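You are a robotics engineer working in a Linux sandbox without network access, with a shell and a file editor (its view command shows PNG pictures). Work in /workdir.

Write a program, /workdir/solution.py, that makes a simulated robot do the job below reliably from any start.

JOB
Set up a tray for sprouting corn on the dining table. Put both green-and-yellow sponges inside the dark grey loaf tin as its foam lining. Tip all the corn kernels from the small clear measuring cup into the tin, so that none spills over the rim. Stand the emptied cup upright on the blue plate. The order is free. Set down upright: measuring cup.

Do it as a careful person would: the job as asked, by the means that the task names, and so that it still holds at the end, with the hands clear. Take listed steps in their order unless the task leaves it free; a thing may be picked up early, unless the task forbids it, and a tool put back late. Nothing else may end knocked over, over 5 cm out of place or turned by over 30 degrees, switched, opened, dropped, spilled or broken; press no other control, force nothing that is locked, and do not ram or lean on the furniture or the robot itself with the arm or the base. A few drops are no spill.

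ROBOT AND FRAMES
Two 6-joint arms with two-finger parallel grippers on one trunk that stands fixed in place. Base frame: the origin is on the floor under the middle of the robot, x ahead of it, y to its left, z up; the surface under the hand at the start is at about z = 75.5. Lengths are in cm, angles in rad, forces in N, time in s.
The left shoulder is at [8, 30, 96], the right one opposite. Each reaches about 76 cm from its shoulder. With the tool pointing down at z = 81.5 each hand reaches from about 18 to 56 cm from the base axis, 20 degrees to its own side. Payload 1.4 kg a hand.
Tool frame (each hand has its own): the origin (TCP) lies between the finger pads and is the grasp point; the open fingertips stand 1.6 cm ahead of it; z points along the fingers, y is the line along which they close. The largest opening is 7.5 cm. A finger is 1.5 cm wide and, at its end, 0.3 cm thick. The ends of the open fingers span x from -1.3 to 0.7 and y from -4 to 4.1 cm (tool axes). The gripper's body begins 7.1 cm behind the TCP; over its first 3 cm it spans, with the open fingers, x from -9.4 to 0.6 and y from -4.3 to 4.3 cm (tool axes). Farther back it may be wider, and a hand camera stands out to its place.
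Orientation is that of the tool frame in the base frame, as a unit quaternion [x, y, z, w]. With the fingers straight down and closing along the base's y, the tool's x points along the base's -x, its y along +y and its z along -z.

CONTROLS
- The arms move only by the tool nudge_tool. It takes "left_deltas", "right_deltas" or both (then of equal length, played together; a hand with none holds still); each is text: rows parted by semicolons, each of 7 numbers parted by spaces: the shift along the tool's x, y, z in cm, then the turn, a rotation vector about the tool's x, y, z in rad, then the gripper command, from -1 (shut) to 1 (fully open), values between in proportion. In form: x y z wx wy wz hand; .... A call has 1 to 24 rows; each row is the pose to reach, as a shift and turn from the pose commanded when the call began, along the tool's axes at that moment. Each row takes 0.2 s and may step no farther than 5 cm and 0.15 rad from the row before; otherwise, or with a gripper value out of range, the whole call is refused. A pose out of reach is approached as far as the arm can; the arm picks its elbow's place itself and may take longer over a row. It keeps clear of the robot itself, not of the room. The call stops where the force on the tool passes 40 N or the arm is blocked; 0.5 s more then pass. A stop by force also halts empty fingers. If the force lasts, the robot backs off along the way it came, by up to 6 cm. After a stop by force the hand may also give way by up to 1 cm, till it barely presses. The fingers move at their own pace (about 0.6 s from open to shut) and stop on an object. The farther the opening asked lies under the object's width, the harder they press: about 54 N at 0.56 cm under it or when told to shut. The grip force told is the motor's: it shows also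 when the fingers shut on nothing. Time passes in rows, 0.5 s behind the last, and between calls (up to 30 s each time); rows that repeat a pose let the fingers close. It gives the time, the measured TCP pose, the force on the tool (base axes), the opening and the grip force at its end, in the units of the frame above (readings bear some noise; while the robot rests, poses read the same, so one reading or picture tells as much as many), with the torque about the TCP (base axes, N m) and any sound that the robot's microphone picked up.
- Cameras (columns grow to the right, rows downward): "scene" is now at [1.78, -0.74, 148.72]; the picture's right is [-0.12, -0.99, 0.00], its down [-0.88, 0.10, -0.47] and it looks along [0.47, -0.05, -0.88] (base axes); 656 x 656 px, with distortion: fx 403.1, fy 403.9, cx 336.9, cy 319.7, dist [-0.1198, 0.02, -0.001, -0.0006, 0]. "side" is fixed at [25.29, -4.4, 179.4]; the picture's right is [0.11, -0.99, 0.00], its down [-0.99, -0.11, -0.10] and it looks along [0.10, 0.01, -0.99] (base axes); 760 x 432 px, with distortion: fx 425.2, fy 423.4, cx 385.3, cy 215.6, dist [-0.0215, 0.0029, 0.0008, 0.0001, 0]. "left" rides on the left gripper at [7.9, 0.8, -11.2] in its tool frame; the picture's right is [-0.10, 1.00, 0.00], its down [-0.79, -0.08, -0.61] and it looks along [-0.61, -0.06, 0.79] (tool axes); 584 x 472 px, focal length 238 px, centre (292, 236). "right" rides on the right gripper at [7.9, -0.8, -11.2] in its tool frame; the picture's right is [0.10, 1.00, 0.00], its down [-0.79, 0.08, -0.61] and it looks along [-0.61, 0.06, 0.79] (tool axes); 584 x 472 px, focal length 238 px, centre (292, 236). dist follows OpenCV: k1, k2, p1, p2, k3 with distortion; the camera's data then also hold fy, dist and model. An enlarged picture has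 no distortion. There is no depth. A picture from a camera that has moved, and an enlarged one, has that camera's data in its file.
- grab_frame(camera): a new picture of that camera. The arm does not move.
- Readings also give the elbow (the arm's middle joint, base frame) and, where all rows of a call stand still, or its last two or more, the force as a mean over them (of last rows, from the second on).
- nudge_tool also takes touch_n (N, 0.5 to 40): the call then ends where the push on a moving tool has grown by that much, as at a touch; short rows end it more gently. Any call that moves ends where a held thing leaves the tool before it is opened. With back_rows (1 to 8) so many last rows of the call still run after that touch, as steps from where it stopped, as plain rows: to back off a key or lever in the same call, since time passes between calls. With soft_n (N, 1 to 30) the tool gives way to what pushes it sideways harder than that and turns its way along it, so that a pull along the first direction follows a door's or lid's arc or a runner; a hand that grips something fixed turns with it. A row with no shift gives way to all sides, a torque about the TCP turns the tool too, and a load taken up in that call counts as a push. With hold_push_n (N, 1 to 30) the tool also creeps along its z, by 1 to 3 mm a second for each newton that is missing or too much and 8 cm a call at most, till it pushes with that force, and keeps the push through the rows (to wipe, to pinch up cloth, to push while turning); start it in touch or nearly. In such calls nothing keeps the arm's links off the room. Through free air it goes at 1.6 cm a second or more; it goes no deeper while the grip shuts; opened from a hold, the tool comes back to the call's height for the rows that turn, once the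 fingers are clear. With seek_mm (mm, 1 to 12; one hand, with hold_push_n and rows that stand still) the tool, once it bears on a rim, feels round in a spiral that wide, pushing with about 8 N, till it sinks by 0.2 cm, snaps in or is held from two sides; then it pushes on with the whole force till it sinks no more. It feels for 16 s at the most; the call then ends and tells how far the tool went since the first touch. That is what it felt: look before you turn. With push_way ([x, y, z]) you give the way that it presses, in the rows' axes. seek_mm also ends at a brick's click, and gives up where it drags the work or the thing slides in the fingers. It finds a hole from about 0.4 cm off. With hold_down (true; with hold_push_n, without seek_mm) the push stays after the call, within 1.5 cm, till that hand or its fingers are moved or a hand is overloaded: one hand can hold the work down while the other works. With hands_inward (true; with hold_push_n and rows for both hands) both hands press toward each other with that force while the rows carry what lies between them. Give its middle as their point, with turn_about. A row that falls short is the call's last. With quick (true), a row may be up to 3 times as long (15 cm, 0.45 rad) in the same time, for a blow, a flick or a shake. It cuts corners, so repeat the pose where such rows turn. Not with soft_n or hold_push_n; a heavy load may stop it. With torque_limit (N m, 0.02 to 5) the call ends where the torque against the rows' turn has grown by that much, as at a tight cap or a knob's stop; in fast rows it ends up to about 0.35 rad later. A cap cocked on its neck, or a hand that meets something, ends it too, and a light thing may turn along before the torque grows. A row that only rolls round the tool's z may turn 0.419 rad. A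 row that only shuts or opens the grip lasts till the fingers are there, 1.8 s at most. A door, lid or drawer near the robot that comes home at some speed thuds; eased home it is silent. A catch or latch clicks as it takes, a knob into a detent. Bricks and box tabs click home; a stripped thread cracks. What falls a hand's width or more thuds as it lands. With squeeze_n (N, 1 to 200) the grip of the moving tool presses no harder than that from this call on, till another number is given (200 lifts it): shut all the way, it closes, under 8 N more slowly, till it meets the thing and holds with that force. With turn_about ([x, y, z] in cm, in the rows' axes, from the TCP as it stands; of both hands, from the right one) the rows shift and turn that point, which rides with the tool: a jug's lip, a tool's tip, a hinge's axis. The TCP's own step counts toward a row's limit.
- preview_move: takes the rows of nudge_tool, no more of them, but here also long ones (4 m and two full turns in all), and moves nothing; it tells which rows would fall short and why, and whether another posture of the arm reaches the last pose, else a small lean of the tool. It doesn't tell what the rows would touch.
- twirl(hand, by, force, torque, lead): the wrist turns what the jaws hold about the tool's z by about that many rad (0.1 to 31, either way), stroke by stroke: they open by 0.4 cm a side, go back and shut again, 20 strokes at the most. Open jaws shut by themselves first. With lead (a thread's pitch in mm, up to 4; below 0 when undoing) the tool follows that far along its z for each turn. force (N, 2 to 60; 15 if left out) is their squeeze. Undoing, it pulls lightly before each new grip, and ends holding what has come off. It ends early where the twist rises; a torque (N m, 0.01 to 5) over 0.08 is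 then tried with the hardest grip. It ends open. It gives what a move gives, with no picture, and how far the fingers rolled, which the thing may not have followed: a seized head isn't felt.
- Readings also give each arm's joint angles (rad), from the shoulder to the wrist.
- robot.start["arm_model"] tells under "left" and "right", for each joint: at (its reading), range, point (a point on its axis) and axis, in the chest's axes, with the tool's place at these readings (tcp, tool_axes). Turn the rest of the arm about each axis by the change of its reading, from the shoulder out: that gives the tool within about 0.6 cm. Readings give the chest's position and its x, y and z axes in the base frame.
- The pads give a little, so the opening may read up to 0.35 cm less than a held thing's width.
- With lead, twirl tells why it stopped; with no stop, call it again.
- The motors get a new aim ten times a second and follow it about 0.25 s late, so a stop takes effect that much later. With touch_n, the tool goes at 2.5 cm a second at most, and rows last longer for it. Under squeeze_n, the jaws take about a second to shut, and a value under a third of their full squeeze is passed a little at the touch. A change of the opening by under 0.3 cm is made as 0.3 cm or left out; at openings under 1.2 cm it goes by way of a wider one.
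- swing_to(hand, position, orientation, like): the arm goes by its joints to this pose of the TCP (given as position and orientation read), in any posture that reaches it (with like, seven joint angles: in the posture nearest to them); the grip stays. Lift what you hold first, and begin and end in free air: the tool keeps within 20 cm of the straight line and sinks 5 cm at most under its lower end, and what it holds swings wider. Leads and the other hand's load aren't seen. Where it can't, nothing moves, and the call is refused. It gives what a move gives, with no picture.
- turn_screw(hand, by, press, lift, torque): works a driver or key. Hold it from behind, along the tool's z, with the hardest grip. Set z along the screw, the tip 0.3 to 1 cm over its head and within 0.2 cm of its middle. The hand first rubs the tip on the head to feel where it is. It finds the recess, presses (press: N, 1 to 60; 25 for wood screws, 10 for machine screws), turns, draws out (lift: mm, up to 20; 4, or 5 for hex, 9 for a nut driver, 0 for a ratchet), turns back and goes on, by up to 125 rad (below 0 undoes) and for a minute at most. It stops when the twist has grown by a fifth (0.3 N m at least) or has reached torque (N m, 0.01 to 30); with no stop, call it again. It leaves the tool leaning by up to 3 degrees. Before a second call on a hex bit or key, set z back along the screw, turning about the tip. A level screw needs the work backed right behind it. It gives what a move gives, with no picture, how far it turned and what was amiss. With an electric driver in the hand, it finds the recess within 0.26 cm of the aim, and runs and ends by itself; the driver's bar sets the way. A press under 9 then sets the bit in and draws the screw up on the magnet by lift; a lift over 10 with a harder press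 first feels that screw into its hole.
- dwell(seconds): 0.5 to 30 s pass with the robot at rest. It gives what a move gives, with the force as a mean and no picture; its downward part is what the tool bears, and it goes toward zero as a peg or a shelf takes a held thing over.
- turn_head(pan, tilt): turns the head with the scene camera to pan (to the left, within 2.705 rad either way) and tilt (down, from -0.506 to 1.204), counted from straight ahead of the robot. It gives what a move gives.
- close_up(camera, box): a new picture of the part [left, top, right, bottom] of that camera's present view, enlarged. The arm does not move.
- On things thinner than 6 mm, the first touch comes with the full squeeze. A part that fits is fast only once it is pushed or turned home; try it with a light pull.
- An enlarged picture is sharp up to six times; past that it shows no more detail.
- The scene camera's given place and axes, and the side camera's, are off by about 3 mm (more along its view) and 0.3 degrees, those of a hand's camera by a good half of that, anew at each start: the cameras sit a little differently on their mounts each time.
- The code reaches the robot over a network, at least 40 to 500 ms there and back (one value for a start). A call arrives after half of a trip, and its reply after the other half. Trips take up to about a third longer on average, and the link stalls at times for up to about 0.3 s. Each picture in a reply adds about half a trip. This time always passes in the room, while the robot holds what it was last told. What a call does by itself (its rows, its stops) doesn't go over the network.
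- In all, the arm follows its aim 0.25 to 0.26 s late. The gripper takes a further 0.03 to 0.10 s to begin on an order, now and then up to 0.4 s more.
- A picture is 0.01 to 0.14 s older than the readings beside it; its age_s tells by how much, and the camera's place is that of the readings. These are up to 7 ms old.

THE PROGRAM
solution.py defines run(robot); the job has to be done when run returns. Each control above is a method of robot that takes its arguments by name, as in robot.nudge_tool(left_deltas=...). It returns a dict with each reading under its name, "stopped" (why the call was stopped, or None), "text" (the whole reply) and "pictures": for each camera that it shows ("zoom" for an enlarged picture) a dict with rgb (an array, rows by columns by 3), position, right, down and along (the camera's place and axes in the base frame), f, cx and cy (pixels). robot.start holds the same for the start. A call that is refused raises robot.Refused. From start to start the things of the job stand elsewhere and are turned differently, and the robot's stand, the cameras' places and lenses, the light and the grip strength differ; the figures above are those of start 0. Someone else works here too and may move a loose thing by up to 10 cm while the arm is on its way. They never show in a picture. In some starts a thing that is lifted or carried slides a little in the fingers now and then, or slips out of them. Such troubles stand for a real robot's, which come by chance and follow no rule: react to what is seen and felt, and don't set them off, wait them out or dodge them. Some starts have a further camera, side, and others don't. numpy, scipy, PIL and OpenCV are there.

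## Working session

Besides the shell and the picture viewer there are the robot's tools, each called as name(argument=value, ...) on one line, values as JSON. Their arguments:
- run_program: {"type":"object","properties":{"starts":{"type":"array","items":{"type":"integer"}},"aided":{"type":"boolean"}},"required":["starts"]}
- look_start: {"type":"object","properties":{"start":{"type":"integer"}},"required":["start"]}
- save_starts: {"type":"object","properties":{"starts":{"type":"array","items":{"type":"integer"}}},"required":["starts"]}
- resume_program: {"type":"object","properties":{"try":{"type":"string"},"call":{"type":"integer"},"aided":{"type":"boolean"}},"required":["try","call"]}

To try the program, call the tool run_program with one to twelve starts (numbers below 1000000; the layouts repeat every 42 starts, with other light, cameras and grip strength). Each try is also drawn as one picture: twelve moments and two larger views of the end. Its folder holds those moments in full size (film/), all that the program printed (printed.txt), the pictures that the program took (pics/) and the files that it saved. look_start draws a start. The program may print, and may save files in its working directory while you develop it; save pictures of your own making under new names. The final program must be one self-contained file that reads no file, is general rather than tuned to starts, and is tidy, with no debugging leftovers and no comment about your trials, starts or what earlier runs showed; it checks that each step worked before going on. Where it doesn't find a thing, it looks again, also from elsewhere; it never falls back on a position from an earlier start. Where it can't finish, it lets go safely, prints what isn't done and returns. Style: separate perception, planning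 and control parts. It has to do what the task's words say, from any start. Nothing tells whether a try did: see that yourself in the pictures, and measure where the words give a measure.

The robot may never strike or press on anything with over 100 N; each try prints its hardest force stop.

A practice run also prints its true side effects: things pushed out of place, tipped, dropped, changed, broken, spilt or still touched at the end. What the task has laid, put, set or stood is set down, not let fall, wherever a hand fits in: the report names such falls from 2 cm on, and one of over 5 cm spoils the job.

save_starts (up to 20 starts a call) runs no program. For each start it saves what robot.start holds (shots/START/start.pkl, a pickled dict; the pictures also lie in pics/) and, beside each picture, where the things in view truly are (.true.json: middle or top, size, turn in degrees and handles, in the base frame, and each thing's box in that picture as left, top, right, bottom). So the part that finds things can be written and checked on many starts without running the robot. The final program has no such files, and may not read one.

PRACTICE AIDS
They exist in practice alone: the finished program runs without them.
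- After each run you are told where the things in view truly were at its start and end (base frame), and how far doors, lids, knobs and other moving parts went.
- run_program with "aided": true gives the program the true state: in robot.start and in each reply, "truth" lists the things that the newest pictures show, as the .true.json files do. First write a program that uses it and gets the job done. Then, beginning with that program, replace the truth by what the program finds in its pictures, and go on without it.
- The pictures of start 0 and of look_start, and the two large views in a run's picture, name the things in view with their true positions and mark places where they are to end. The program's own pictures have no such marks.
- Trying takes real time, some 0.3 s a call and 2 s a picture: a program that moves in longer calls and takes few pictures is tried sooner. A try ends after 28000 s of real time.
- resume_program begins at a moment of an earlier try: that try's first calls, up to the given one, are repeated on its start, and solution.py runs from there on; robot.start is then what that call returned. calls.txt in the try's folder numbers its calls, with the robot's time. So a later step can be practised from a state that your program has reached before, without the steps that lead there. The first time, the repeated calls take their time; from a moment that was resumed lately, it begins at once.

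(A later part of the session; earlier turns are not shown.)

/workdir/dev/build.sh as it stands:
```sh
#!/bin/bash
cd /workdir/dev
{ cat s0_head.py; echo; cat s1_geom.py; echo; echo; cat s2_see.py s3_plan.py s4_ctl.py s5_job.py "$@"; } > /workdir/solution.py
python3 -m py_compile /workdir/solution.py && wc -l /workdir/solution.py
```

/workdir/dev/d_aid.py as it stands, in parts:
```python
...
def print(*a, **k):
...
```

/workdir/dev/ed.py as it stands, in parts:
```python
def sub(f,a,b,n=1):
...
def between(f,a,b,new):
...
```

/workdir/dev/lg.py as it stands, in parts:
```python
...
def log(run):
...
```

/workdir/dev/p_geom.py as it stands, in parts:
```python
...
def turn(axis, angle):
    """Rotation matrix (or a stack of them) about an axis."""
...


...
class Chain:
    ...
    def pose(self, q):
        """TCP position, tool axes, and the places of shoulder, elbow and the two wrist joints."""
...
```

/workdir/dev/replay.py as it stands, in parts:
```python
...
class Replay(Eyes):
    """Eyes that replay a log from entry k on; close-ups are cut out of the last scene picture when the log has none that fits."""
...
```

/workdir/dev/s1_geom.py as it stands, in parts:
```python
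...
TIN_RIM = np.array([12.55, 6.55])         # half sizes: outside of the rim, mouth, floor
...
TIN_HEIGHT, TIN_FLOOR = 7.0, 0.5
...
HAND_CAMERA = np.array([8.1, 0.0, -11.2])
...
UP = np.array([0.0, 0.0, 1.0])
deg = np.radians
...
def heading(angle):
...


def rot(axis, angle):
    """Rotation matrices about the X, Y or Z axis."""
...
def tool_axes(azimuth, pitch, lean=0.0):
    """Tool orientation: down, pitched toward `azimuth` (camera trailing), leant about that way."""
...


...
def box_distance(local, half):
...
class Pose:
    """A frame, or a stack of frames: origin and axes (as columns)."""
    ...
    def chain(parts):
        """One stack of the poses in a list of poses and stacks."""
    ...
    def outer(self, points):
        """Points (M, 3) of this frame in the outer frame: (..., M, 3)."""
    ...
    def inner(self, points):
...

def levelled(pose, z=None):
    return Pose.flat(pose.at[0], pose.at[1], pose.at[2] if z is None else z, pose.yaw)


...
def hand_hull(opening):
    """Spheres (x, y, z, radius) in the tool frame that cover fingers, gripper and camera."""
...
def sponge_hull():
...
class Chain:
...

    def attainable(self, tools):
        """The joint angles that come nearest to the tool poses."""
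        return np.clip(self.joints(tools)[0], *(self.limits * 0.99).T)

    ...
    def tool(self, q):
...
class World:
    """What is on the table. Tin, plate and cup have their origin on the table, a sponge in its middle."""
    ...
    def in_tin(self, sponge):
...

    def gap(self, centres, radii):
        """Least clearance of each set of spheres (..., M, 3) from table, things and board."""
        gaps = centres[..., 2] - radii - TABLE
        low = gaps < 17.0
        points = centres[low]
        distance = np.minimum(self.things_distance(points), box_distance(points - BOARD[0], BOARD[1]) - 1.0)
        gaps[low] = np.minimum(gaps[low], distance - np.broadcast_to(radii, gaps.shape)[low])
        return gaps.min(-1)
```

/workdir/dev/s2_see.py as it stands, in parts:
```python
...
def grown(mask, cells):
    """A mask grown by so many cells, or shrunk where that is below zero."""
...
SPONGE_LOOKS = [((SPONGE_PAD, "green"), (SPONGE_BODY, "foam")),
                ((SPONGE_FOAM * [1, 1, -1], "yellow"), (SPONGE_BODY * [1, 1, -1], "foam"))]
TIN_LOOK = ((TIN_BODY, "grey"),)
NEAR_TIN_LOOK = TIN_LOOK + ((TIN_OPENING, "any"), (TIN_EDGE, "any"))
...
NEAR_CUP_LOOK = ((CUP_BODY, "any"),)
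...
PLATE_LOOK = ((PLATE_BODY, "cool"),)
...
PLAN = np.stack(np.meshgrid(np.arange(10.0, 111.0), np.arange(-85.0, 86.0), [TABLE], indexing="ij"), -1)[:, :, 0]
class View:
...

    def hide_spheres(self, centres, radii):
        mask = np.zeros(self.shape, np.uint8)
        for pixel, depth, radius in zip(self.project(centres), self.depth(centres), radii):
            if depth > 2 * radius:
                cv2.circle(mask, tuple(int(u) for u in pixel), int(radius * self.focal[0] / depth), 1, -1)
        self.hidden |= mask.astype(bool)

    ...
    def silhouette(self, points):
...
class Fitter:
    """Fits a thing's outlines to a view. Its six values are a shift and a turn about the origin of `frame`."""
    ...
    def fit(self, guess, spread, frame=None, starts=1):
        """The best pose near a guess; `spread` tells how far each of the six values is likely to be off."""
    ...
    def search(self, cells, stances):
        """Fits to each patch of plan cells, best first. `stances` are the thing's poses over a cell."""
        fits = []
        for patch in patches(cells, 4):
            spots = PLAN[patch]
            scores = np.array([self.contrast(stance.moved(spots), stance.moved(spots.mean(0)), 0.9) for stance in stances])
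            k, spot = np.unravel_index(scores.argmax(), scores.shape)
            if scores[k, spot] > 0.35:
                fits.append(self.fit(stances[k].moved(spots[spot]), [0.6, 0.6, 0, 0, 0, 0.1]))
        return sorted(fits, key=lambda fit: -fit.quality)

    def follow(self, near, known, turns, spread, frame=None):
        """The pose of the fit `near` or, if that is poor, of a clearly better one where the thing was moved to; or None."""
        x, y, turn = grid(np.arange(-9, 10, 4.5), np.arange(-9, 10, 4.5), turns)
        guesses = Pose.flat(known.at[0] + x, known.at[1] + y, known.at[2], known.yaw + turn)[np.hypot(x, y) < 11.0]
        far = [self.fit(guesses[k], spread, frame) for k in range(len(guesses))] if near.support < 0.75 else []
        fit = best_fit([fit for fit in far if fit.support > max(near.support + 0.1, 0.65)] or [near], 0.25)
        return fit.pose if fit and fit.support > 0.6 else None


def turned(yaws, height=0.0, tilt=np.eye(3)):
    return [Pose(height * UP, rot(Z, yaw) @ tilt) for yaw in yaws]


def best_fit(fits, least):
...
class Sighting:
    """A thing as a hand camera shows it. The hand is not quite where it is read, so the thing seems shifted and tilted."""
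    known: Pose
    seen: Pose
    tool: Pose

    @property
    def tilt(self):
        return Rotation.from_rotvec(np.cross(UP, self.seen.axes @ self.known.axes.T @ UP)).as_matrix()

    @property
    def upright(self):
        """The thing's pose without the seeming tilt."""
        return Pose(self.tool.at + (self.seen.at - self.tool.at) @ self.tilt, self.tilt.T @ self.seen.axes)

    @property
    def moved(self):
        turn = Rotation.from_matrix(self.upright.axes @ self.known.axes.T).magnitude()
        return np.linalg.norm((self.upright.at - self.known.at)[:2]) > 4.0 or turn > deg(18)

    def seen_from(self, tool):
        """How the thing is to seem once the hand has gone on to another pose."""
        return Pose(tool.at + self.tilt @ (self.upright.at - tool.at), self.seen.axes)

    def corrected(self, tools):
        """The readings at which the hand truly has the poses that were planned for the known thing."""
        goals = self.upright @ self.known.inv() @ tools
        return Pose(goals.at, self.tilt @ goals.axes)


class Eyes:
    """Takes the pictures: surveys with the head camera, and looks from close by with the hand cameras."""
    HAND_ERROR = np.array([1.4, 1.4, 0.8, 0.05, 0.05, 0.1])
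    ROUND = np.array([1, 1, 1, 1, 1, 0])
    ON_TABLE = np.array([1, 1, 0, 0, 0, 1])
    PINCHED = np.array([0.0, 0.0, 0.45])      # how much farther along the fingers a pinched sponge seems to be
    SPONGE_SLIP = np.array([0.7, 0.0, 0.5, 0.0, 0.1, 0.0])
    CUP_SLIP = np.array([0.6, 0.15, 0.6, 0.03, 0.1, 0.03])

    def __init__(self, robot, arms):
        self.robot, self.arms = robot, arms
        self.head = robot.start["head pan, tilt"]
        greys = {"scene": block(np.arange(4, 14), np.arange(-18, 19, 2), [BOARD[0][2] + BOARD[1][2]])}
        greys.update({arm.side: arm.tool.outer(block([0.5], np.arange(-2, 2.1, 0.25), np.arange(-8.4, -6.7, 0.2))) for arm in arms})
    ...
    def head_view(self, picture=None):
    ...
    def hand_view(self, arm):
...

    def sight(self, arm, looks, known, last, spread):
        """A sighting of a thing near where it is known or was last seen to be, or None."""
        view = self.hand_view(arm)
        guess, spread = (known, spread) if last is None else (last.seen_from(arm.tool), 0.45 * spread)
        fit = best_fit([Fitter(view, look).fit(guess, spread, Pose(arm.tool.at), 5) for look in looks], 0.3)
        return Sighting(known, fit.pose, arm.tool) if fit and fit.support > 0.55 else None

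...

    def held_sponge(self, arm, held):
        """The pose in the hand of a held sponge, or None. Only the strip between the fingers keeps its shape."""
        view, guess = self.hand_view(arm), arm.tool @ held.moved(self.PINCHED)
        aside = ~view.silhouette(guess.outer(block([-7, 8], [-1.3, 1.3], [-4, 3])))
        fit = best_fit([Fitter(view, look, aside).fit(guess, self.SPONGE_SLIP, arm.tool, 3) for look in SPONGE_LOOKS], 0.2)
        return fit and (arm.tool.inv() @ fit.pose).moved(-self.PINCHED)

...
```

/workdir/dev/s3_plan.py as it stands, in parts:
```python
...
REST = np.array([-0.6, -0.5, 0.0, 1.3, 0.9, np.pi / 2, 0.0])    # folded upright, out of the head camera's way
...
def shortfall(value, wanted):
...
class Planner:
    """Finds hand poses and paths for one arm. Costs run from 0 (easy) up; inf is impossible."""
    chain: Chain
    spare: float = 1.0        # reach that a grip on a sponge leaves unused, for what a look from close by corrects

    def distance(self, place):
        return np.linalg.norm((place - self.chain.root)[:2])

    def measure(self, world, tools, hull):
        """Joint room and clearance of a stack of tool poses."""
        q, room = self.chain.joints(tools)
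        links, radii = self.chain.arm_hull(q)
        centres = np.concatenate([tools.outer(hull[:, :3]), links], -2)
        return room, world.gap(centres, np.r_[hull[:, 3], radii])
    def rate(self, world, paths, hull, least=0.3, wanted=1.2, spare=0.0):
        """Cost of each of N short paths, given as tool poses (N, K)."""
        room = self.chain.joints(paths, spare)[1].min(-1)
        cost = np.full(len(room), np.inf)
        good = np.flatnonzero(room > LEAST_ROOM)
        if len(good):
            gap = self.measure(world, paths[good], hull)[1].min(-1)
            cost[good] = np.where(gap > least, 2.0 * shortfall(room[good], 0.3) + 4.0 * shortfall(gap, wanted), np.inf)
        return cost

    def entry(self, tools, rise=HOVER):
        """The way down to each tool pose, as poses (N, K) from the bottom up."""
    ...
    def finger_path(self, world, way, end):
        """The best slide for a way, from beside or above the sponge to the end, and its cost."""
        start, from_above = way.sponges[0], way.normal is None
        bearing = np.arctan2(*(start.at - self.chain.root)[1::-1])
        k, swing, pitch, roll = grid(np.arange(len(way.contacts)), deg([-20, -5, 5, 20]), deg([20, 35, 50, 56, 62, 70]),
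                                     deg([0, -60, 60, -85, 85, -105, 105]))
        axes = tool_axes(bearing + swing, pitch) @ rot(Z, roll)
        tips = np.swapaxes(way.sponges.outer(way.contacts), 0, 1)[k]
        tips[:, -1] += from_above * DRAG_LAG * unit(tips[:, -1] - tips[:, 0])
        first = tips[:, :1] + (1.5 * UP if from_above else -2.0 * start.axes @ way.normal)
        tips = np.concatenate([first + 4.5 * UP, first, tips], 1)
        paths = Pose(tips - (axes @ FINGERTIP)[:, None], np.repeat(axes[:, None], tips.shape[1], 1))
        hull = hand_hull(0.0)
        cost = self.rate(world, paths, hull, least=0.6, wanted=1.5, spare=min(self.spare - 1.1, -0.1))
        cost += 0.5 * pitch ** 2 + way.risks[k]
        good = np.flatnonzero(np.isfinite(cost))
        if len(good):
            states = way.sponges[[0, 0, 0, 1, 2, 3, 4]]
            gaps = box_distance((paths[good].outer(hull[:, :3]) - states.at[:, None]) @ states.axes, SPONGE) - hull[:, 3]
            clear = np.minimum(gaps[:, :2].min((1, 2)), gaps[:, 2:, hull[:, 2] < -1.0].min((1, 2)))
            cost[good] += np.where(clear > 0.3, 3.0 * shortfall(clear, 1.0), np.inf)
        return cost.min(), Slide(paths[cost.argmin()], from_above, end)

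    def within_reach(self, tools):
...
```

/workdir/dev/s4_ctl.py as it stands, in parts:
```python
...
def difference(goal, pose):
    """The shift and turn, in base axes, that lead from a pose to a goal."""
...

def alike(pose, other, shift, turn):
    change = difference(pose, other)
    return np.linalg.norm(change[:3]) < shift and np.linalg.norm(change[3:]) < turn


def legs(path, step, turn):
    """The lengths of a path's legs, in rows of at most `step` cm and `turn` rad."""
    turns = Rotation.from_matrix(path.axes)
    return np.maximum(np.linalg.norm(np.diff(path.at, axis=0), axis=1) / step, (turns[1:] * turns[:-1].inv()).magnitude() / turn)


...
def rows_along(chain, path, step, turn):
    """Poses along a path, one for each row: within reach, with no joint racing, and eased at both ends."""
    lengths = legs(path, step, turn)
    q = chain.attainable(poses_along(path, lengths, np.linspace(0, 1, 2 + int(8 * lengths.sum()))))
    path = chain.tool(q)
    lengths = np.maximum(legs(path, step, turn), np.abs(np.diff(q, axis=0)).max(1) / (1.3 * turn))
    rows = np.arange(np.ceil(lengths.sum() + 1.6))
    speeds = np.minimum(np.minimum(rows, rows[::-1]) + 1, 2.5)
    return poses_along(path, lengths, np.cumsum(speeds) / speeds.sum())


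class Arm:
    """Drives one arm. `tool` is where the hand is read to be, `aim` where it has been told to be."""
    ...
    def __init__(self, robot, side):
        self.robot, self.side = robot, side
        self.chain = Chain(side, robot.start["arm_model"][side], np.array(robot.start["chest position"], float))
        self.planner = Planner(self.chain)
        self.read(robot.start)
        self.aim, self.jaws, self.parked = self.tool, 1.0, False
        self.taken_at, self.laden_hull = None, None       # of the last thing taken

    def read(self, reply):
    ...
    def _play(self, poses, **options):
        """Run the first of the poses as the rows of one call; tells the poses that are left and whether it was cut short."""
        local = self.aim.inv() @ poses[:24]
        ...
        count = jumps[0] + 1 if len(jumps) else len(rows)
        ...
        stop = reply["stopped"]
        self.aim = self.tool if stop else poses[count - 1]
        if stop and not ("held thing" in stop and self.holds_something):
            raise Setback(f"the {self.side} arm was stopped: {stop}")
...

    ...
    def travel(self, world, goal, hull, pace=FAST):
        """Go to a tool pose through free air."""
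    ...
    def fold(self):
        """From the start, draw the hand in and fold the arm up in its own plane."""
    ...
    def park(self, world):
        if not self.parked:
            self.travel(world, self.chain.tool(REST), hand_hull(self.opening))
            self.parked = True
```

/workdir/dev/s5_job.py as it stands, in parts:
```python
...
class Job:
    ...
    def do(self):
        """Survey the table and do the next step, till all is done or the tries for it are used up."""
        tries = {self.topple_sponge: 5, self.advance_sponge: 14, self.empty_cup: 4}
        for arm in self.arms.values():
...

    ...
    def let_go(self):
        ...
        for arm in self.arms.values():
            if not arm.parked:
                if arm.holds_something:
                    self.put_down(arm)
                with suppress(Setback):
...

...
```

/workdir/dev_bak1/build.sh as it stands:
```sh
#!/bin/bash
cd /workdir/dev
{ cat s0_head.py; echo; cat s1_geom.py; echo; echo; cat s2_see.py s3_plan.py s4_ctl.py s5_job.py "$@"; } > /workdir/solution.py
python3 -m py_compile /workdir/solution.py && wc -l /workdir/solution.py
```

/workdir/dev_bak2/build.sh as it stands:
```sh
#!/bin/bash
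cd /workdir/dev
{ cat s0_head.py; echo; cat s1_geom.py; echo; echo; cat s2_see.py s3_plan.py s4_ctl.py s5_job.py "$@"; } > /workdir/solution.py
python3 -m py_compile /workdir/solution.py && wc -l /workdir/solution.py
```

```bash
cd /workdir/dev; cat > d_swing.py <<'E'

def run(robot):
    np.set_printoptions(precision=2, suppress=True, linewidth=200)
    arm = Arm(robot, 'left'); w = World()
    def off(t):
        d = difference(arm.tool, arm.aim); print(t, arm.tool.at, d[:3], np.degrees(d[3:]), arm.q)
    def short(r): return ' / '.join(l for l in r['text'].split('\n') if not l.startswith(('right_', 'chest', 'head', 'truth')))[:700]
    arm.fold(); off('rest')
    print(short(robot.preview_move(left_deltas='0 0 1 0 0 0 1')))
    far = Pose(np.array([68.0, 20.0, 98.0]), tool_axes(-0.15, deg(50)))
    rest = arm.chain.tool(REST)
    for k in range(2):
        arm.travel(w, far, hand_hull(7.5)); off('far'); arm.park(w); off('rest')
    for k in range(3):
        robot.nudge_tool(left_deltas='1.5 0 1 0.05 0.03 0 1')
        if k == 1: arm.travel(w, far, hand_hull(7.5)); off('far (adrift)'); arm.park(w); off('rest (adrift)')
        r = robot.swing_to(hand='left', position=rest.at.tolist(), orientation=Rotation.from_matrix(rest.axes).as_quat().tolist(), like=REST.tolist())
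        if k == 0: print(short(r))
        arm.read(r); arm.aim = rest; off('swung')
        arm.travel(w, far, hand_hull(7.5)); off('far'); arm.park(w); off('rest')
E
./build.sh d_swing.py
```

```text
1922 /workdir/solution.py
```

run_program(starts=[70], aided=true)

```text
start 70: the program ran to its end; ended at 60 s after 20 calls; force stops 0; side effects: none; picture: runs/033_start70/film.png
truly, at the start (base frame, cm): sponge middle [42.5, 5.2, 77.1]; loaf tin middle [57.3, -4.9, 79.0], turned -135.0 degrees; sponge middle [73.8, 5.5, 77.1]; measuring beaker middle [45.7, -20.0, 79.3], turned 75.0 degrees; side plate middle [30.4, -14.8, 76.6], turned -135.0 degrees; salt shaker middle [59.3, -32.0, 81.5], turned -135.0 degrees; pepper shaker middle [62.9, -35.6, 81.5], turned -135.0 degrees; serving turntable middle [68.6, -26.2, 77.7], turned to -0.0 degrees (shut 0.0, open 360.0)
truly, at the end (base frame, cm): sponge middle [42.5, 5.2, 77.1]; loaf tin middle [57.3, -4.9, 79.0], turned -135.0 degrees; sponge middle [73.8, 5.5, 77.1]; measuring beaker middle [45.7, -20.0, 79.3], turned 75.0 degrees; side plate middle [30.4, -14.8, 76.6], turned -135.0 degrees; salt shaker middle [59.3, -32.0, 81.5], turned -135.0 degrees; pepper shaker middle [62.9, -35.6, 81.5], turned -135.0 degrees; serving turntable middle [68.6, -26.2, 77.7], turned to -0.0 degrees (shut 0.0, open 360.0)
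truly, parts that move: serving turntable turns from 0 (shut) to 360 (open) degrees: -0 at the start, -0 to -0 on the way, -0 at the end
rest [ 27.75  44.54 132.47] [ 0.29 -0.14 -0.59] [-0.98  0.86 -0.47] [-0.59 -0.49  0.    1.31  0.91  1.57  0.01]
every row is in reach
far [67.83 19.88 98.25] [-0.17 -0.12  0.25] [ 0.11 -0.21 -0.08] [0.16 0.86 0.   0.79 0.61 1.58 0.01]
rest [ 27.61  44.63 133.15] [ 0.15 -0.05  0.09] [ 0.46  0.03 -0.54] [-0.6  -0.5   0.    1.3   0.9   1.56 -0.01]
far [67.91 19.82 98.31] [-0.09 -0.18  0.31] [-0.02 -0.46 -0.13] [0.17 0.87 0.   0.79 0.61 1.58 0.01]
rest [ 27.65  44.52 133.19] [ 0.19 -0.16  0.13] [ 0.6   0.06 -0.9 ] [-0.59 -0.5   0.    1.3   0.89  1.56 -0.01]
time: 23.0 / left_position: [27.54, 44.73, 133.05] / left_orientation: [-0.219, 0.717, 0.195, 0.632] / left_ft_force: [-1.1, 1.5, -4.3] / left_ft_torque: [0.07, -0.07, -0.03] / left_gripper_width: 7.51 / left_gripper_force: 0.1 / left_joint angles: [-0.606, -0.503, 0.0, 1.309, 0.89, 1.559, -0.003] / left_elbow: [-2.78, 23.91, 119.11]
swung [ 27.54  44.73 133.05] [ 0.08  0.05 -0.01] [ 0.27 -0.11 -0.27] [-0.61 -0.5   0.    1.31  0.89  1.56 -0.  ]
far [67.73 19.92 97.89] [-0.27 -0.08 -0.11] [ 0.02  0.05 -0.13] [0.16 0.86 0.   0.81 0.6  1.58 0.01]
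rest [ 27.66  44.57 133.4 ] [ 0.2  -0.11  0.34] [ 0.69 -0.16 -0.57] [-0.59 -0.49  0.    1.29  0.89  1.58 -0.01]
far (adrift) [66.08 18.03 95.71] [-1.92 -1.97 -2.29] [-1.03  2.04 -2.72] [0.19 0.81 0.   0.97 0.52 1.55 0.01]
rest (adrift) [ 28.45  45.12 131.76] [ 0.99  0.44 -1.3 ] [-0.78  0.94 -3.61] [-0.67 -0.5   0.    1.36  0.86  1.44 -0.02]
swung [ 27.57  44.69 133.02] [ 0.11  0.01 -0.04] [ 0.26  0.23 -0.2 ] [-0.6  -0.5   0.    1.3   0.9   1.57 -0.01]
far [67.62 19.87 97.78] [-0.38 -0.13 -0.22] [0.21 0.4  0.07] [0.17 0.86 0.   0.81 0.61 1.58 0.01]
rest [ 27.63  44.69 133.69] [0.17 0.01 0.63] [ 0.55 -0.54 -0.62] [-0.6  -0.49  0.    1.28  0.9   1.56 -0.  ]
swung [ 27.56  44.74 132.92] [ 0.1   0.06 -0.14] [-0.05  0.04 -0.51] [-0.61 -0.5   0.    1.31  0.9   1.55 -0.  ]
far [67.68 19.89 98.2 ] [-0.32 -0.11  0.2 ] [-0.06 -0.45 -0.03] [0.17 0.85 0.   0.82 0.59 1.58 0.01]
rest [ 27.53  44.58 133.33] [ 0.07 -0.1   0.27] [ 0.4  -0.33 -0.52] [-0.6  -0.5   0.    1.3   0.89  1.56 -0.  ]
```

```bash
cd /workdir/dev; cat > t44.py <<'E'
from replay import *
import glob,os,sys
runs=[os.path.basename(os.path.dirname(p)) for p in sorted(glob.glob('/workdir/runs/03[12]*/log.pkl')+glob.glob('/workdir/runs/029*/log.pkl'))]
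tags=sys.argv[1].split(',')
WIDE=np.array([1.3,1.3,2,3,3,1]); n=0
for run in runs:
    L=log(run)
    for k,e in enumerate(L):
        if e['tag'] not in tags or e['cam']=='scene': continue
        a=e['args']; tag=e['tag']; big=tag in('tin','plate')
        if len(a)>2+big and a[2+big] is not None and not ('start70' in run and big): continue
        R=Replay(L,k); arm=R.arm[e['cam']]; view=R.hand_view(arm); known=Pose(*a[1+big])
        hidden=grown(view.silhouette(arm.tool.outer(a[1])),8) if big else False
        if tag=='sponge':
            facing = [1, 1, np.sign(known.inner(arm.tool.outer(HAND_CAMERA[None])[0])[2])]
            looks = [[(model * facing, cue) for model, cue in look] for look in SPONGE_LOOKS]
        else: looks=[dict(tin=NEAR_TIN_LOOK,plate=PLATE_LOOK,cup=NEAR_CUP_LOOK)[tag]]
        sp=Eyes.HAND_ERROR*(Eyes.ROUND if tag in('cup','plate') else 1)
        f=[max((Fitter(view,look,hidden).fit(known,s,Pose(arm.tool.at),5) for look in looks),key=lambda f:f.quality) for s in (sp,sp*WIDE)]
        S=[Sighting(known,x.pose,arm.tool) for x in f]; n+=1
        if f[1].quality>f[0].quality+0.03 or f[0].support<0.65:
            print(run,k,tag,*[f'| {x.support:.2f} {x.in_sight:.2f} q{x.quality:.2f} up{(s.tilt@UP)[:2]} {s.upright.at-known.at}' for x,s in zip(f,S)])
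print(n)
E
(OMP_NUM_THREADS=1 python3 t44.py tin,plate > /tmp/a.txt 2>&1 &); OMP_NUM_THREADS=1 python3 t44.py sponge,cup; sleep 20; cat /tmp/a.txt
```

```text
029_start101 66 cup | 0.93 1.00 q0.93 up[-0.   -0.01] [0.24 0.24 0.5 ] | 1.00 1.00 q1.00 up[ 0.12 -0.05] [ 1.01 -0.03  0.85]
029_start109 37 sponge | 0.55 0.71 q0.47 up[-0.02 -0.01] [ 0.1   0.17 -0.  ] | 0.56 0.71 q0.47 up[-0.02 -0.01] [ 0.1   0.07 -0.04]
029_start109 79 sponge | 0.58 0.91 q0.55 up[-0.   -0.01] [-0.14 -0.34 -0.4 ] | 0.61 0.92 q0.59 up[ 0.01 -0.  ] [ 0.13 -0.43 -0.82]
029_start110 49 sponge | 0.76 0.93 q0.73 up[-0.01  0.01] [ 0.34 -0.05 -0.87] | 0.81 0.94 q0.79 up[-0.05  0.04] [-0.08  0.31 -0.95]
029_start118 31 sponge | 0.59 0.69 q0.50 up[-0.04 -0.01] [-0.36  0.34  0.46] | 0.61 0.69 q0.51 up[-0.05 -0.03] [-0.44  0.19  0.56]
029_start124 77 cup | 0.93 1.00 q0.93 up[ 0.   -0.01] [0.05 0.36 0.24] | 1.00 1.00 q1.00 up[ 0.14 -0.05] [ 0.91 -0.02  0.65]
032_start63 57 cup | 0.88 1.00 q0.88 up[-0.01 -0.01] [ 0.29  0.17 -0.16] | 0.99 1.00 q0.99 up[-0.03 -0.03] [ 0.18 -0.04  0.49]
032_start70 74 sponge | 0.00 1.00 q0.00 up[ 0. -0.] [-0.14  0.1  -0.01] | 0.17 0.45 q0.11 up[-0.08 -0.16] [2.09 4.03 2.92]
032_start70 79 sponge | 0.10 1.00 q0.10 up[-0. -0.] [0.34 0.2  0.19] | 0.43 0.70 q0.36 up[-0.15 -0.13] [3.94 0.6  2.84]
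032_start70 84 sponge | 0.00 1.00 q0.00 up[0. 0.] [-0.07 -0.05 -0.02] | 0.00 1.00 q0.00 up[-0.01  0.  ] [ 0.15 -0.09  0.04]
032_start70 89 sponge | 0.35 1.00 q0.35 up[-0.09 -0.01] [ 5.19 -0.26  0.94] | 0.46 1.00 q0.46 up[-0.1  -0.08] [ 3.17 -1.49  4.72]
032_start70 94 sponge | 0.09 1.00 q0.09 up[-0.05 -0.02] [2.73 1.81 0.85] | 0.47 1.00 q0.47 up[-0.13 -0.1 ] [ 3.61 -1.06  3.9 ]
032_start70 99 sponge | 0.08 1.00 q0.08 up[-0.04 -0.02] [2.33 1.9  0.7 ] | 0.46 1.00 q0.46 up[-0.12 -0.1 ] [ 3.28 -1.48  4.58]
032_start70 104 sponge | 0.35 1.00 q0.35 up[-0.08 -0.01] [ 4.78 -0.39  0.79] | 0.48 1.00 q0.48 up[-0.03 -0.06] [ 3.01 -1.69  5.23]
032_start70 109 sponge | 0.36 1.00 q0.36 up[-0.08 -0.  ] [ 4.83 -0.41  0.76] | 0.49 1.00 q0.49 up[-0.22 -0.04] [ 2.25 -0.82  3.82]
032_start70 114 sponge | 0.34 1.00 q0.34 up[-0.09 -0.01] [ 5.23 -0.14  0.98] | 0.47 1.00 q0.47 up[-0.12 -0.11] [ 3.16 -1.4   4.4 ]
032_start70 119 sponge | 0.01 1.00 q0.01 up[-0.01 -0.01] [0.23 0.35 0.1 ] | 0.35 1.00 q0.35 up[-0.18 -0.12] [ 4.69 -1.56  3.24]
032_start70 124 sponge | 0.10 1.00 q0.10 up[-0.06 -0.01] [2.89 1.56 0.77] | 0.46 1.00 q0.46 up[-0.1  -0.09] [ 3.2  -1.56  5.02]
032_start70 129 sponge | 0.35 1.00 q0.35 up[-0.07 -0.  ] [ 3.88 -0.37  0.8 ] | 0.50 1.00 q0.50 up[-0.2  -0.05] [ 1.92 -0.66  3.11]
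135
029_start101 74 plate | 0.59 0.34 q0.34 up[ 0.01 -0.  ] [-0.58  0.13  0.12] | 0.61 0.35 q0.36 up[ 0.03 -0.01] [-0.29  0.06  0.2 ]
029_start102 52 tin | 0.78 0.59 q0.60 up[0.01 0.01] [-0.44  0.42  0.31] | 0.86 0.55 q0.64 up[-0.02  0.04] [-0.98  0.9   0.26]
029_start109 20 tin | 0.75 0.52 q0.54 up[ 0.01 -0.03] [-0.47  0.27  0.61] | 0.79 0.53 q0.58 up[ 0.02 -0.03] [-0.08  0.21  0.74]
029_start109 57 tin | 0.72 0.33 q0.42 up[-0.01 -0.01] [-0.    0.32  0.33] | 0.79 0.33 q0.45 up[-0.01 -0.05] [ 0.   -0.15  0.27]
029_start118 51 tin | 0.74 0.32 q0.42 up[-0.02 -0.01] [-0.03  0.49  0.59] | 0.83 0.33 q0.48 up[-0.04 -0.08] [ 0.02 -0.24  0.57]
029_start124 82 tin | 0.62 0.40 q0.40 up[ 0.02 -0.01] [-0.57  0.01 -0.3 ] | 0.65 0.42 q0.42 up[ 0.04 -0.04] [-0.33 -0.43 -0.46]
029_start124 84 plate | 0.62 0.36 q0.37 up[ 0.01 -0.01] [-0.5   0.3   0.19] | 0.69 0.36 q0.42 up[ 0.03 -0.01] [-0.28  0.14  0.3 ]
029_start89 57 tin | 0.69 0.32 q0.39 up[-0.01 -0.  ] [-0.01 -0.    0.29] | 0.77 0.33 q0.44 up[-0.02 -0.07] [ 0.02 -0.72  0.33]
029_start89 71 tin | 0.86 0.48 q0.60 up[-0.    0.01] [-0.11  0.09  0.68] | 0.90 0.50 q0.63 up[0.04 0.08] [0.26 0.29 1.35]
032_start57 64 tin | 0.65 0.59 q0.50 up[-0.07 -0.08] [ 0.37 -0.23 -0.01] | 0.86 0.60 q0.66 up[-0.07 -0.13] [-0.44  0.48  0.93]
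032_start57 67 tin | 0.35 0.78 q0.31 up[-0.02  0.01] [ 1.04 -0.32  0.37] | 0.59 0.80 q0.53 up[-0.14 -0.1 ] [0.21 2.61 0.65]
032_start57 70 tin | 0.67 0.71 q0.56 up[-0.04 -0.06] [-0.88  0.15  1.55] | 0.90 0.69 q0.74 up[-0.06 -0.13] [-0.69 -0.87  0.9 ]
032_start58 51 tin | 0.60 0.49 q0.42 up[0.02 0.02] [ 0.07 -0.2  -0.04] | 0.76 0.48 q0.53 up[0.07 0.03] [ 0.44 -0.09  0.15]
032_start59 76 tin | 0.78 0.76 q0.68 up[ 0.04 -0.02] [ 0.59 -0.14  0.12] | 0.84 0.74 q0.72 up[ 0.09 -0.01] [1.42 0.36 0.23]
032_start70 14 tin | 0.54 0.63 q0.43 up[-0.09  0.04] [ 3.4  -1.43  0.04] | 0.57 0.72 q0.48 up[-0.15  0.06] [ 0.23 -2.5   1.49]
032_start70 18 tin | 0.55 0.61 q0.43 up[-0.09  0.06] [ 2.27 -1.6   0.87] | 0.83 0.68 q0.68 up[-0.1   0.12] [-0.04 -1.91  2.61]
032_start70 22 tin | 0.53 0.57 q0.40 up[-0.08  0.05] [ 2.92 -1.13  0.83] | 0.83 0.65 q0.67 up[-0.1   0.12] [-0.08 -2.    2.57]
032_start70 26 tin | 0.48 0.54 q0.35 up[-0.08  0.04] [ 3.1  -0.91  0.93] | 0.83 0.63 q0.66 up[-0.1   0.12] [-0.03 -1.87  2.67]
032_start70 30 tin | 0.51 0.53 q0.37 up[-0.07  0.04] [ 3.22 -0.7   1.04] | 0.80 0.63 q0.63 up[-0.09  0.12] [-0.1  -1.86  2.69]
032_start70 34 tin | 0.29 0.50 q0.21 up[-0.02  0.01] [ 0.93  0.64 -0.69] | 0.87 0.69 q0.72 up[-0.1   0.12] [-0.07 -1.53  2.81]
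032_start70 38 tin | 0.56 0.59 q0.43 up[-0.08  0.04] [ 2.88 -1.06  0.85] | 0.85 0.70 q0.71 up[-0.1   0.12] [-0.28 -1.66  2.81]
032_start70 42 tin | 0.57 0.62 q0.45 up[-0.09  0.04] [ 3.44 -1.16 -0.  ] | 0.75 0.72 q0.64 up[-0.1   0.12] [-0.09 -1.58  2.78]
032_start70 46 tin | 0.53 0.57 q0.40 up[-0.08  0.05] [ 2.7  -1.08  1.  ] | 0.83 0.65 q0.67 up[-0.1   0.12] [-0.07 -1.76  2.64]
032_start70 49 tin | 0.40 0.60 q0.31 up[-0.02  0.01] [ 0.16 -0.99  0.84] | 0.41 0.46 q0.28 up[-0.08  0.05] [-0.61  1.23  1.55]
032_start71 53 tin | 0.65 0.47 q0.44 up[ 0.03 -0.  ] [-0.38 -0.27  0.2 ] | 0.74 0.45 q0.50 up[ 0.1  -0.04] [-0.08 -0.6   0.6 ]
032_start72 14 tin | 0.78 0.77 q0.69 up[-0.   -0.01] [0.53 0.35 0.28] | 0.84 0.76 q0.73 up[-0.    0.01] [0.53 0.67 0.4 ]
032_start72 39 tin | 0.81 0.81 q0.73 up[ 0.   -0.02] [ 0.55  0.18 -0.07] | 0.85 0.81 q0.76 up[ 0.   -0.03] [ 0.57  0.13 -0.07]
140
```

```bash
cd /workdir/dev; cp -r /workdir/dev /workdir/dev_bak3 2>/dev/null; cat > e7.py <<'E'
from ed import *
between('s2_see.py','    def follow(self, near','def turned(','\n')
s=open('s2_see.py').read().replace("key=lambda fit: -fit.quality)\n\n\n\n","key=lambda fit: -fit.quality)\n\n\n"); open('s2_see.py','w').write(s)
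between('s2_see.py','    def sight(self, arm, looks','    def held_sponge(','''    def sight(self, arm, looks, known, last, spread, load=None):
        """A sighting of a thing near where it is known or was last seen to be, past the points of a load; or None."""
        view = self.hand_view(arm)
        view.hide_load(arm.tool, load)

        def search(guess, doubt, starts):
            fits = [Fitter(view, look).fit(guess, doubt, Pose(arm.tool.at), starts) for look in looks]
            return max(fits, key=lambda fit: fit.quality)

        fit = search(known, spread, 5) if last is None else search(last.seen_from(arm.tool), 0.45 * spread, 5)
        if fit.support < 0.75:
            wide = search(known, self.FAR_OFF * spread, 12)
            fit = wide if wide.quality > fit.quality + 0.1 else fit
        return Sighting(known, fit.pose, arm.tool) if fit.support > 0.55 and fit.quality > 0.3 else None

    def sponge(self, arm, known, last=None):
        facing = [1, 1, np.sign(known.inner(arm.tool.outer(HAND_CAMERA[None])[0])[2])]
        looks = [[(model * facing, cue) for model, cue in look] for look in SPONGE_LOOKS]
        return self.sight(arm, looks, known, last, self.HAND_ERROR)

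    def cup(self, arm, known, last=None):
        return self.sight(arm, [NEAR_CUP_LOOK], known, last, self.HAND_ERROR * self.ROUND)

    def whereabouts(self, arm, load, look, known, turns):
        """Where the head camera shows a large thing that may have been moved and turned, or None if the arm hides it."""
        view = self.head_view()
        view.hide_load(arm.tool, load)
        fitter, nearby = Fitter(view, look), np.linalg.norm(PLAN - known.at, axis=-1) < 12.0
        fits = [fitter.fit(known, [0.4, 0.4, 0, 0, 0, 0.03])] + fitter.search(nearby, turned(known.yaw + turns))
        fit = best_fit([fit for fit in fits if fit.support > 0.75], 0.4)
        return fit and fit.pose

    def under_load(self, arm, load, look, known, place, last, spread):
        """A sighting by the hand camera of a thing that the head camera shows at `place`, else by that alone; or None."""
        afar = place and Sighting(known, place, arm.tool)
        if afar and afar.moved:
            return afar
        near = self.sight(arm, [look], place or known, last, spread, load)
        return replace(near, known=known) if near else afar and (last or afar)

    def tin(self, arm, load, known, last=None):
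        place = self.whereabouts(arm, load, TIN_LOOK, known, deg(np.arange(-24, 25, 6)))
        return self.under_load(arm, load, NEAR_TIN_LOOK, known, place, last, self.HAND_ERROR)

    def plate(self, arm, load, known, last=None):
        place = self.whereabouts(arm, load, PLATE_LOOK, known, np.zeros(1))
        place = place and Pose(place.at, known.axes)
        return self.under_load(arm, load, PLATE_LOOK, known, place, last, self.HAND_ERROR * self.ROUND)

''')
sub('s2_see.py','''    ON_TABLE = np.array([1, 1, 0, 0, 0, 1])
''','''    FAR_OFF = np.array([1.3, 1.3, 2.0, 3.0, 3.0, 1.0])    # how much larger the error is in some postures
''')
sub('s2_see.py','''    def hide_spheres(self''','''    def hide_load(self, tool, points):
        if points is not None:
            self.hidden |= grown(self.silhouette(tool.outer(points)), 8)

    def hide_spheres(self''')
# control
sub('s4_ctl.py','''    lengths = np.maximum(legs(path, step, turn), np.abs(np.diff(q, axis=0)).max(1) / (1.3 * turn))
''','''    lengths = np.maximum(legs(path, step, turn), np.abs(np.diff(q, axis=0)).max(1) / (1.3 * turn))
    lengths *= np.maximum(0.7 / chain.bend(q[1:]), 1.0)
''')
sub('s4_ctl.py','within reach, with no joint racing, and eased at both ends','within reach, slow near full stretch, and eased at both ends')
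sub('s1_geom.py','''    def attainable(self''','''    def bend(self, q):
        """The angle by which the elbow is short of straight."""
        return q[..., 3] + np.arctan2(*self.FORE)

    def attainable(self''')
sub('s4_ctl.py','''        self.aim, self.jaws, self.parked = self.tool, 1.0, False
''','''        self.aim, self.jaws, self.parked = self.tool, 1.0, False
        self.adrift = False                               # after a stop, the aim is known only roughly
''')
sub('s4_ctl.py','''        self.aim = self.tool if stop else poses[count - 1]
''','''        self.aim, self.adrift = (self.tool, True) if stop else (poses[count - 1], self.adrift)
''')
sub('s4_ctl.py','''        if not self.parked:
            self.travel(world, self.chain.tool(REST), hand_hull(self.opening))
            self.parked = True
''','''        rest = self.chain.tool(REST)
        if not self.parked:
            self.travel(world, rest, hand_hull(self.opening))
            self.parked = True
        if self.adrift:
            with suppress(self.robot.Refused):
                self.read(self.robot.swing_to(hand=self.side, position=rest.at.tolist(), like=REST.tolist(),
                                              orientation=Rotation.from_matrix(rest.axes).as_quat().tolist()))
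                self.aim, self.adrift = rest, False
''')
# planning
sub('s3_plan.py','''for what a look from close by corrects
''','''for what a look from close by corrects
    mishaps: list = field(default_factory=list)       # tool poses at which a step has failed
''')
sub('s3_plan.py','''shortfall(gap, wanted), np.inf)
        return cost
''','''shortfall(gap, wanted), np.inf)
        failures = sum(alike(paths[:, 0], tool, 12.0, deg(20)) for tool in self.mishaps)
        return cost + 2.5 * np.maximum(failures - 1, 0)
''')
sub('s3_plan.py','''given as tool poses (N, K)."""''','''given as tool poses (N, K). Poses that failed more than once cost extra."""''')
sub('s3_plan.py','''            cost[good] += np.where(clear > 0.3, 3.0 * shortfall(clear, 1.0), np.inf)
''','''            cost[good] += np.where(clear > 0.3, 3.0 * shortfall(clear, 1.0), np.inf)
            cost[good] += 8.0 * np.maximum(world.hidden_share(start, paths[good, 0].outer(HAND_CAMERA[None])) - 0.15, 0.0)
''')
sub('s1_geom.py','''    def gap(self, centres''','''    def hidden_share(self, sponge, cameras):
        """How much of a sponge the tin hides from cameras at the places (N, 1, 3)."""
        rays = self.tin.inner(np.linspace(cameras, sponge.outer(sponge_hull()[:, :3]), 12))
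        return (box_distance(rays, np.r_[TIN_RIM, TIN_HEIGHT]) < 0).any(0).mean(-1) * (not self.in_tin(sponge))

    def gap(self, centres''')
between('s4_ctl.py','def alike(','def legs(','')
sub('s1_geom.py','''def levelled(''','''def alike(pose, other, shift, turn):
    """Whether poses differ by less than a shift and a turn."""
    return (np.linalg.norm(pose.at - other.at, axis=-1) < shift) & ((pose.axes * other.axes).sum((-1, -2)) > 1 + 2 * np.cos(turn))


def levelled(''')
sub('s5_job.py','''            if not arm.parked:
                if arm.holds''','''            if not arm.parked:
                arm.planner.mishaps.append(arm.tool)
                if arm.holds''')
sub('s5_job.py','self.empty_cup: 4}','self.empty_cup: 5}')
E
cat ed.py; python3 e7.py; sed -n '/^    def search(self, cells/,/^def best_fit/p' s2_see.py; ./build.sh d_aid.py; cat offline.py; cat t16b.py
```

```text
def sub(f,a,b,n=1):
    s=open(f).read(); assert s.count(a)>=1,(f,a); assert n!=1 or s.count(a)==1,(f,a,s.count(a)); open(f,'w').write(s.replace(a,b))
def between(f,a,b,new):
    s=open(f).read(); i=s.index(a); j=s.index(b,i); open(f,'w').write(s[:i]+new+s[j:])
    def search(self, cells, stances):
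        """Fits to each patch of plan cells, best first. `stances` are the thing's poses over a cell."""
        fits = []
        for patch in patches(cells, 4):
            spots = PLAN[patch]
            scores = np.array([self.contrast(stance.moved(spots), stance.moved(spots.mean(0)), 0.9) for stance in stances])
            k, spot = np.unravel_index(scores.argmax(), scores.shape)
            if scores[k, spot] > 0.35:
                fits.append(self.fit(stances[k].moved(spots[spot]), [0.6, 0.6, 0, 0, 0, 0.1]))
        return sorted(fits, key=lambda fit: -fit.quality)


def turned(yaws, height=0.0, tilt=np.eye(3)):
    return [Pose(height * UP, rot(Z, yaw) @ tilt) for yaw in yaws]


def best_fit(fits, least):
2018 /workdir/solution.py
import sys,time,pickle
src=''.join(open(f'/workdir/dev/{n}.py').read() for n in ('s0_head','s1_geom','s2_see','s3_plan'))
exec(compile(src,'all','exec'))
from mont import load
from tab2 import things,spyaw
np.set_printoptions(precision=2,suppress=True,linewidth=200)
def truth_world(th):
    w=World(); sp=[]; cyl=[]
    for t in th:
        c=t['centre']; n=t['name']
        if n=='loaf tin': w.tin=Pose.flat(c[0],c[1],TABLE,deg(t['yaw']))
        elif n=='side plate': w.plate=Pose.flat(c[0],c[1],TABLE)
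        elif n=='measuring beaker': w.cup=Pose.flat(c[0],c[1],t['foot_top_z'][0])
        elif n=='sponge': sp.append(Pose.flat(c[0],c[1],c[2],spyaw(t)[0]))
        elif n=='serving turntable': cyl.append((c[0],c[1],13.2,78.3)); tt=np.array(c)
        else:
            cyl.append((c[0],c[1],t['size'][0]/2,t['foot_top_z'][1]))
            if n=='salt shaker': ty=deg(t['yaw'])
    w.sponges=tuple(sp)
    # room frame from the turntable: table edges
    ty={0:deg(-135),1:deg(-90),2:deg(-180)}[0 if -35<tt[1]<0 else 1 if tt[1]>0 else 2]
    fr=Pose.flat(tt[0],tt[1],TABLE,ty+np.pi/2)
    g=fr@Pose.flat(-12,40,0); cyl.append((g.at[0],g.at[1],3.3,84.5))
    corner=np.array([0,-90,TABLE]); P=np.stack(np.meshgrid(np.arange(120),np.arange(200),np.arange(20),indexing='ij'),-1)+corner
    d=np.min([box_distance(np.stack([np.hypot(P[...,0]-x,P[...,1]-y),P[...,2]-z+20],-1),[r,20]) for x,y,r,z in cyl],0)
    w.clutter=Field(d,corner)
    L=fr.inner(P[:,:,0].astype(float)); w.top=Field(np.minimum(L[...,0]+44,L[...,1]+35),corner[:2])
    return w
def planners():
    m=load(0)['arm_model']; return {s:Planner(Chain(s,m[s],np.array([0,0,96.]))) for s in('left','right')}
def describe(pl,t):
    q,room=pl.chain.joints(t); return f"at{t.at} tilt{np.degrees(np.arccos(-t.axes[2,2])):.0f} room{room:.2f}"
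from mont import mont
def tool_of(r,side): return Pose(np.array(r[side+'_position']),Rotation.from_quat(r[side+'_orientation']).as_matrix())
def canvas(v): return np.clip(v.rgb[:,:,::-1],0,255).astype(np.uint8).copy()
def hull_draw(im,v,P,col=(0,255,255)):
    h=cv2.convexHull(np.clip(v.project(P)*16,-1e6,1e6).astype(np.int32)); cv2.polylines(im,[h],True,col,1,cv2.LINE_AA,4)
def mask_draw(im,m,col): im[m&~ndimage.binary_erosion(m)]=col
import sys
sp=float(sys.argv.pop(1))
exec(open('t16.py').read().replace("PL=planners()","PL=planners()\nfor p in PL.values(): p.spare=sp"))
```

```bash
cd /workdir/dev; cat > e8.py <<'E'
from ed import *
between('s2_see.py','    def under_load(','    def tin(self, arm, load','''    def under_load(self, arm, load, look, known, place, last, spread):
        """A sighting of a thing that the head camera shows at `place`: by the hand camera, unless it has been moved."""
        afar = place and Sighting(known, place, arm.tool, leeway=1.5)
        if afar and afar.moved:
            return afar
        near = self.sight(arm, [look], known, last, spread, load)
        return near if near and not (afar and near.moved) else last or afar

''')
sub('s2_see.py','''    tool: Pose

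    @property
    def tilt''','''    tool: Pose
    leeway: float = 4.0       # the largest shift that is put down to the camera's error

    @property
    def tilt''')
between('s2_see.py','        turn = Rotation.from_matrix(self.upright.axes','\n    def seen_from','''        turn = Rotation.from_matrix(self.upright.axes @ self.known.axes.T).magnitude()
        return max(np.linalg.norm((self.upright.at - self.known.at)[:2]), turn / deg(4.5)) > self.leeway
''')
E
python3 e8.py; cat > t45.py <<'E'
from replay import *
import glob,os,sys,collections
tag=sys.argv[1]; rng=np.random.default_rng(1)
runs=[os.path.basename(os.path.dirname(p)) for p in sorted(glob.glob('/workdir/runs/03[12]*/log.pkl'))]
res=[]
for run in runs:
    L=log(run)
    for k,e in enumerate(L):
        if e['tag']!=tag or e['cam']!='scene' or L[k+1]['cam']=='scene' or L[k+1]['tag']!=tag: continue
        a=e['args']; known=Pose(*a[2]); side=L[k+1]['cam']
        t=[t for t in e['truth'] if t['name']=={'tin':'loaf tin','plate':'side plate'}[tag]]
        if t and np.linalg.norm(np.array(t[0]['centre'][:2])-known.at[:2])>2: continue
        for trial in range(3):
            R=Replay(L,k); arm=R.arm[side]
            kn=known if trial==0 else Pose(known.at+heading(rng.uniform(0,7))*rng.uniform(2,10),rot(Z,rng.uniform(-.35,.35)*(tag=='tin'))@known.axes)
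            s=getattr(R,tag)(arm,a[1],kn)
            st='none' if s is None else ('moved' if s.moved else 'stay')+('-head' if s.leeway<2 else '-hand')+(' ok' if np.linalg.norm((s.upright.at-known.at)[:2])<(1 if s.leeway<2 else 2.8) else ' WRONG')
            res.append((trial>0,st))
            if trial==0 and (st!='stay-hand ok' or s.tilt[2,2]<np.cos(deg(5.5))) or trial and st!='moved-head ok': print(run,k,trial,st,s and (s.tilt@UP)[:2],s and s.upright.at-known.at,(kn.at-known.at)[:2])
print(sorted(collections.Counter(res).items()))
E
(OMP_NUM_THREADS=1 python3 t45.py tin > /tmp/a.txt 2>&1 &); OMP_NUM_THREADS=1 python3 t45.py plate; sleep 100; cat /tmp/a.txt
```

```text
032_start61 60 1 stay-hand WRONG [0.07 0.01] [ 3.85 -0.27 -0.18] [ 5.38 -0.11]
032_start61 60 2 stay-hand WRONG [0.09 0.03] [ 5.55  0.53 -0.32] [7.28 1.26]
032_start61 62 1 none None None [ 7.99 -4.32]
032_start61 62 2 moved-hand WRONG [-0.07  0.08] [ 2.17  4.72 -1.23] [-1.2   8.06]
032_start61 64 1 stay-hand ok [-0.02  0.01] [-0.3  -0.81  0.05] [ 2.24 -1.12]
032_start61 64 2 stay-hand ok [0.   0.04] [1.48 0.96 0.07] [2.04 4.57]
032_start72 62 1 moved-hand ok [-0.   -0.01] [1.07 0.57 0.1 ] [2.86 5.37]
032_start72 62 2 moved-hand ok [-0.01 -0.02] [0.95 0.43 0.06] [ 1.28 -4.01]
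[((False, 'stay-hand ok'), 39), ((True, 'moved-hand WRONG'), 1), ((True, 'moved-hand ok'), 2), ((True, 'moved-head ok'), 70), ((True, 'none'), 1), ((True, 'stay-hand WRONG'), 2), ((True, 'stay-hand ok'), 2)]
032_start57 63 0 stay-hand ok [-0.07 -0.13] [-0.44  0.48  0.93] [0. 0.]
032_start57 63 1 stay-hand WRONG [-0.04 -0.07] [4.9  3.29 0.43] [3.04 2.51]
032_start57 63 2 stay-hand ok [-0.07 -0.13] [2.2  0.61 0.32] [3.54 1.99]
032_start57 69 0 stay-hand ok [-0.06 -0.13] [-0.69 -0.87  0.9 ] [0. 0.]
032_start57 69 1 stay-hand ok [-0.06 -0.13] [-0.69 -0.9   0.86] [ 0.52 -2.98]
032_start57 69 2 moved-hand ok [-0.06 -0.07] [-2.34 -0.66  1.62] [-7.18  1.42]
032_start57 71 0 moved-head WRONG [0. 0.] [-0.48 -1.1   0.  ] [0. 0.]
032_start57 71 1 moved-head WRONG [0. 0.] [-0.54 -0.97  0.  ] [-4.97 -7.16]
032_start57 71 2 moved-head WRONG [0. 0.] [-0.52 -0.97  0.  ] [-4.65  3.09]
032_start70 13 0 stay-head ok [0. 0.] [-0.03  0.03  0.  ] [0. 0.]
032_start70 17 0 stay-hand ok [-0.1   0.12] [-0.04 -1.91  2.61] [0. 0.]
032_start70 17 2 stay-hand ok [-0.1  0.1] [-0.13 -2.18  2.55] [-1.26 -4.68]
032_start70 21 0 stay-hand ok [-0.1   0.12] [-0.08 -2.    2.57] [0. 0.]
032_start70 25 0 stay-hand ok [-0.1   0.12] [-0.03 -1.87  2.67] [0. 0.]
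032_start70 29 0 stay-hand ok [-0.09  0.12] [-0.1  -1.86  2.69] [0. 0.]
032_start70 33 0 stay-hand ok [-0.1   0.12] [-0.07 -1.53  2.81] [0. 0.]
032_start70 37 0 stay-hand ok [-0.1   0.12] [-0.28 -1.66  2.81] [0. 0.]
032_start70 41 0 stay-hand ok [-0.1   0.12] [-0.01 -1.61  2.68] [0. 0.]
032_start70 45 0 stay-hand ok [-0.1   0.12] [-0.07 -1.76  2.64] [0. 0.]
[((False, 'moved-head WRONG'), 1), ((False, 'stay-hand ok'), 121), ((False, 'stay-head ok'), 1), ((True, 'moved-hand ok'), 1), ((True, 'moved-head WRONG'), 2), ((True, 'moved-head ok'), 239), ((True, 'stay-hand WRONG'), 1), ((True, 'stay-hand ok'), 3)]
```

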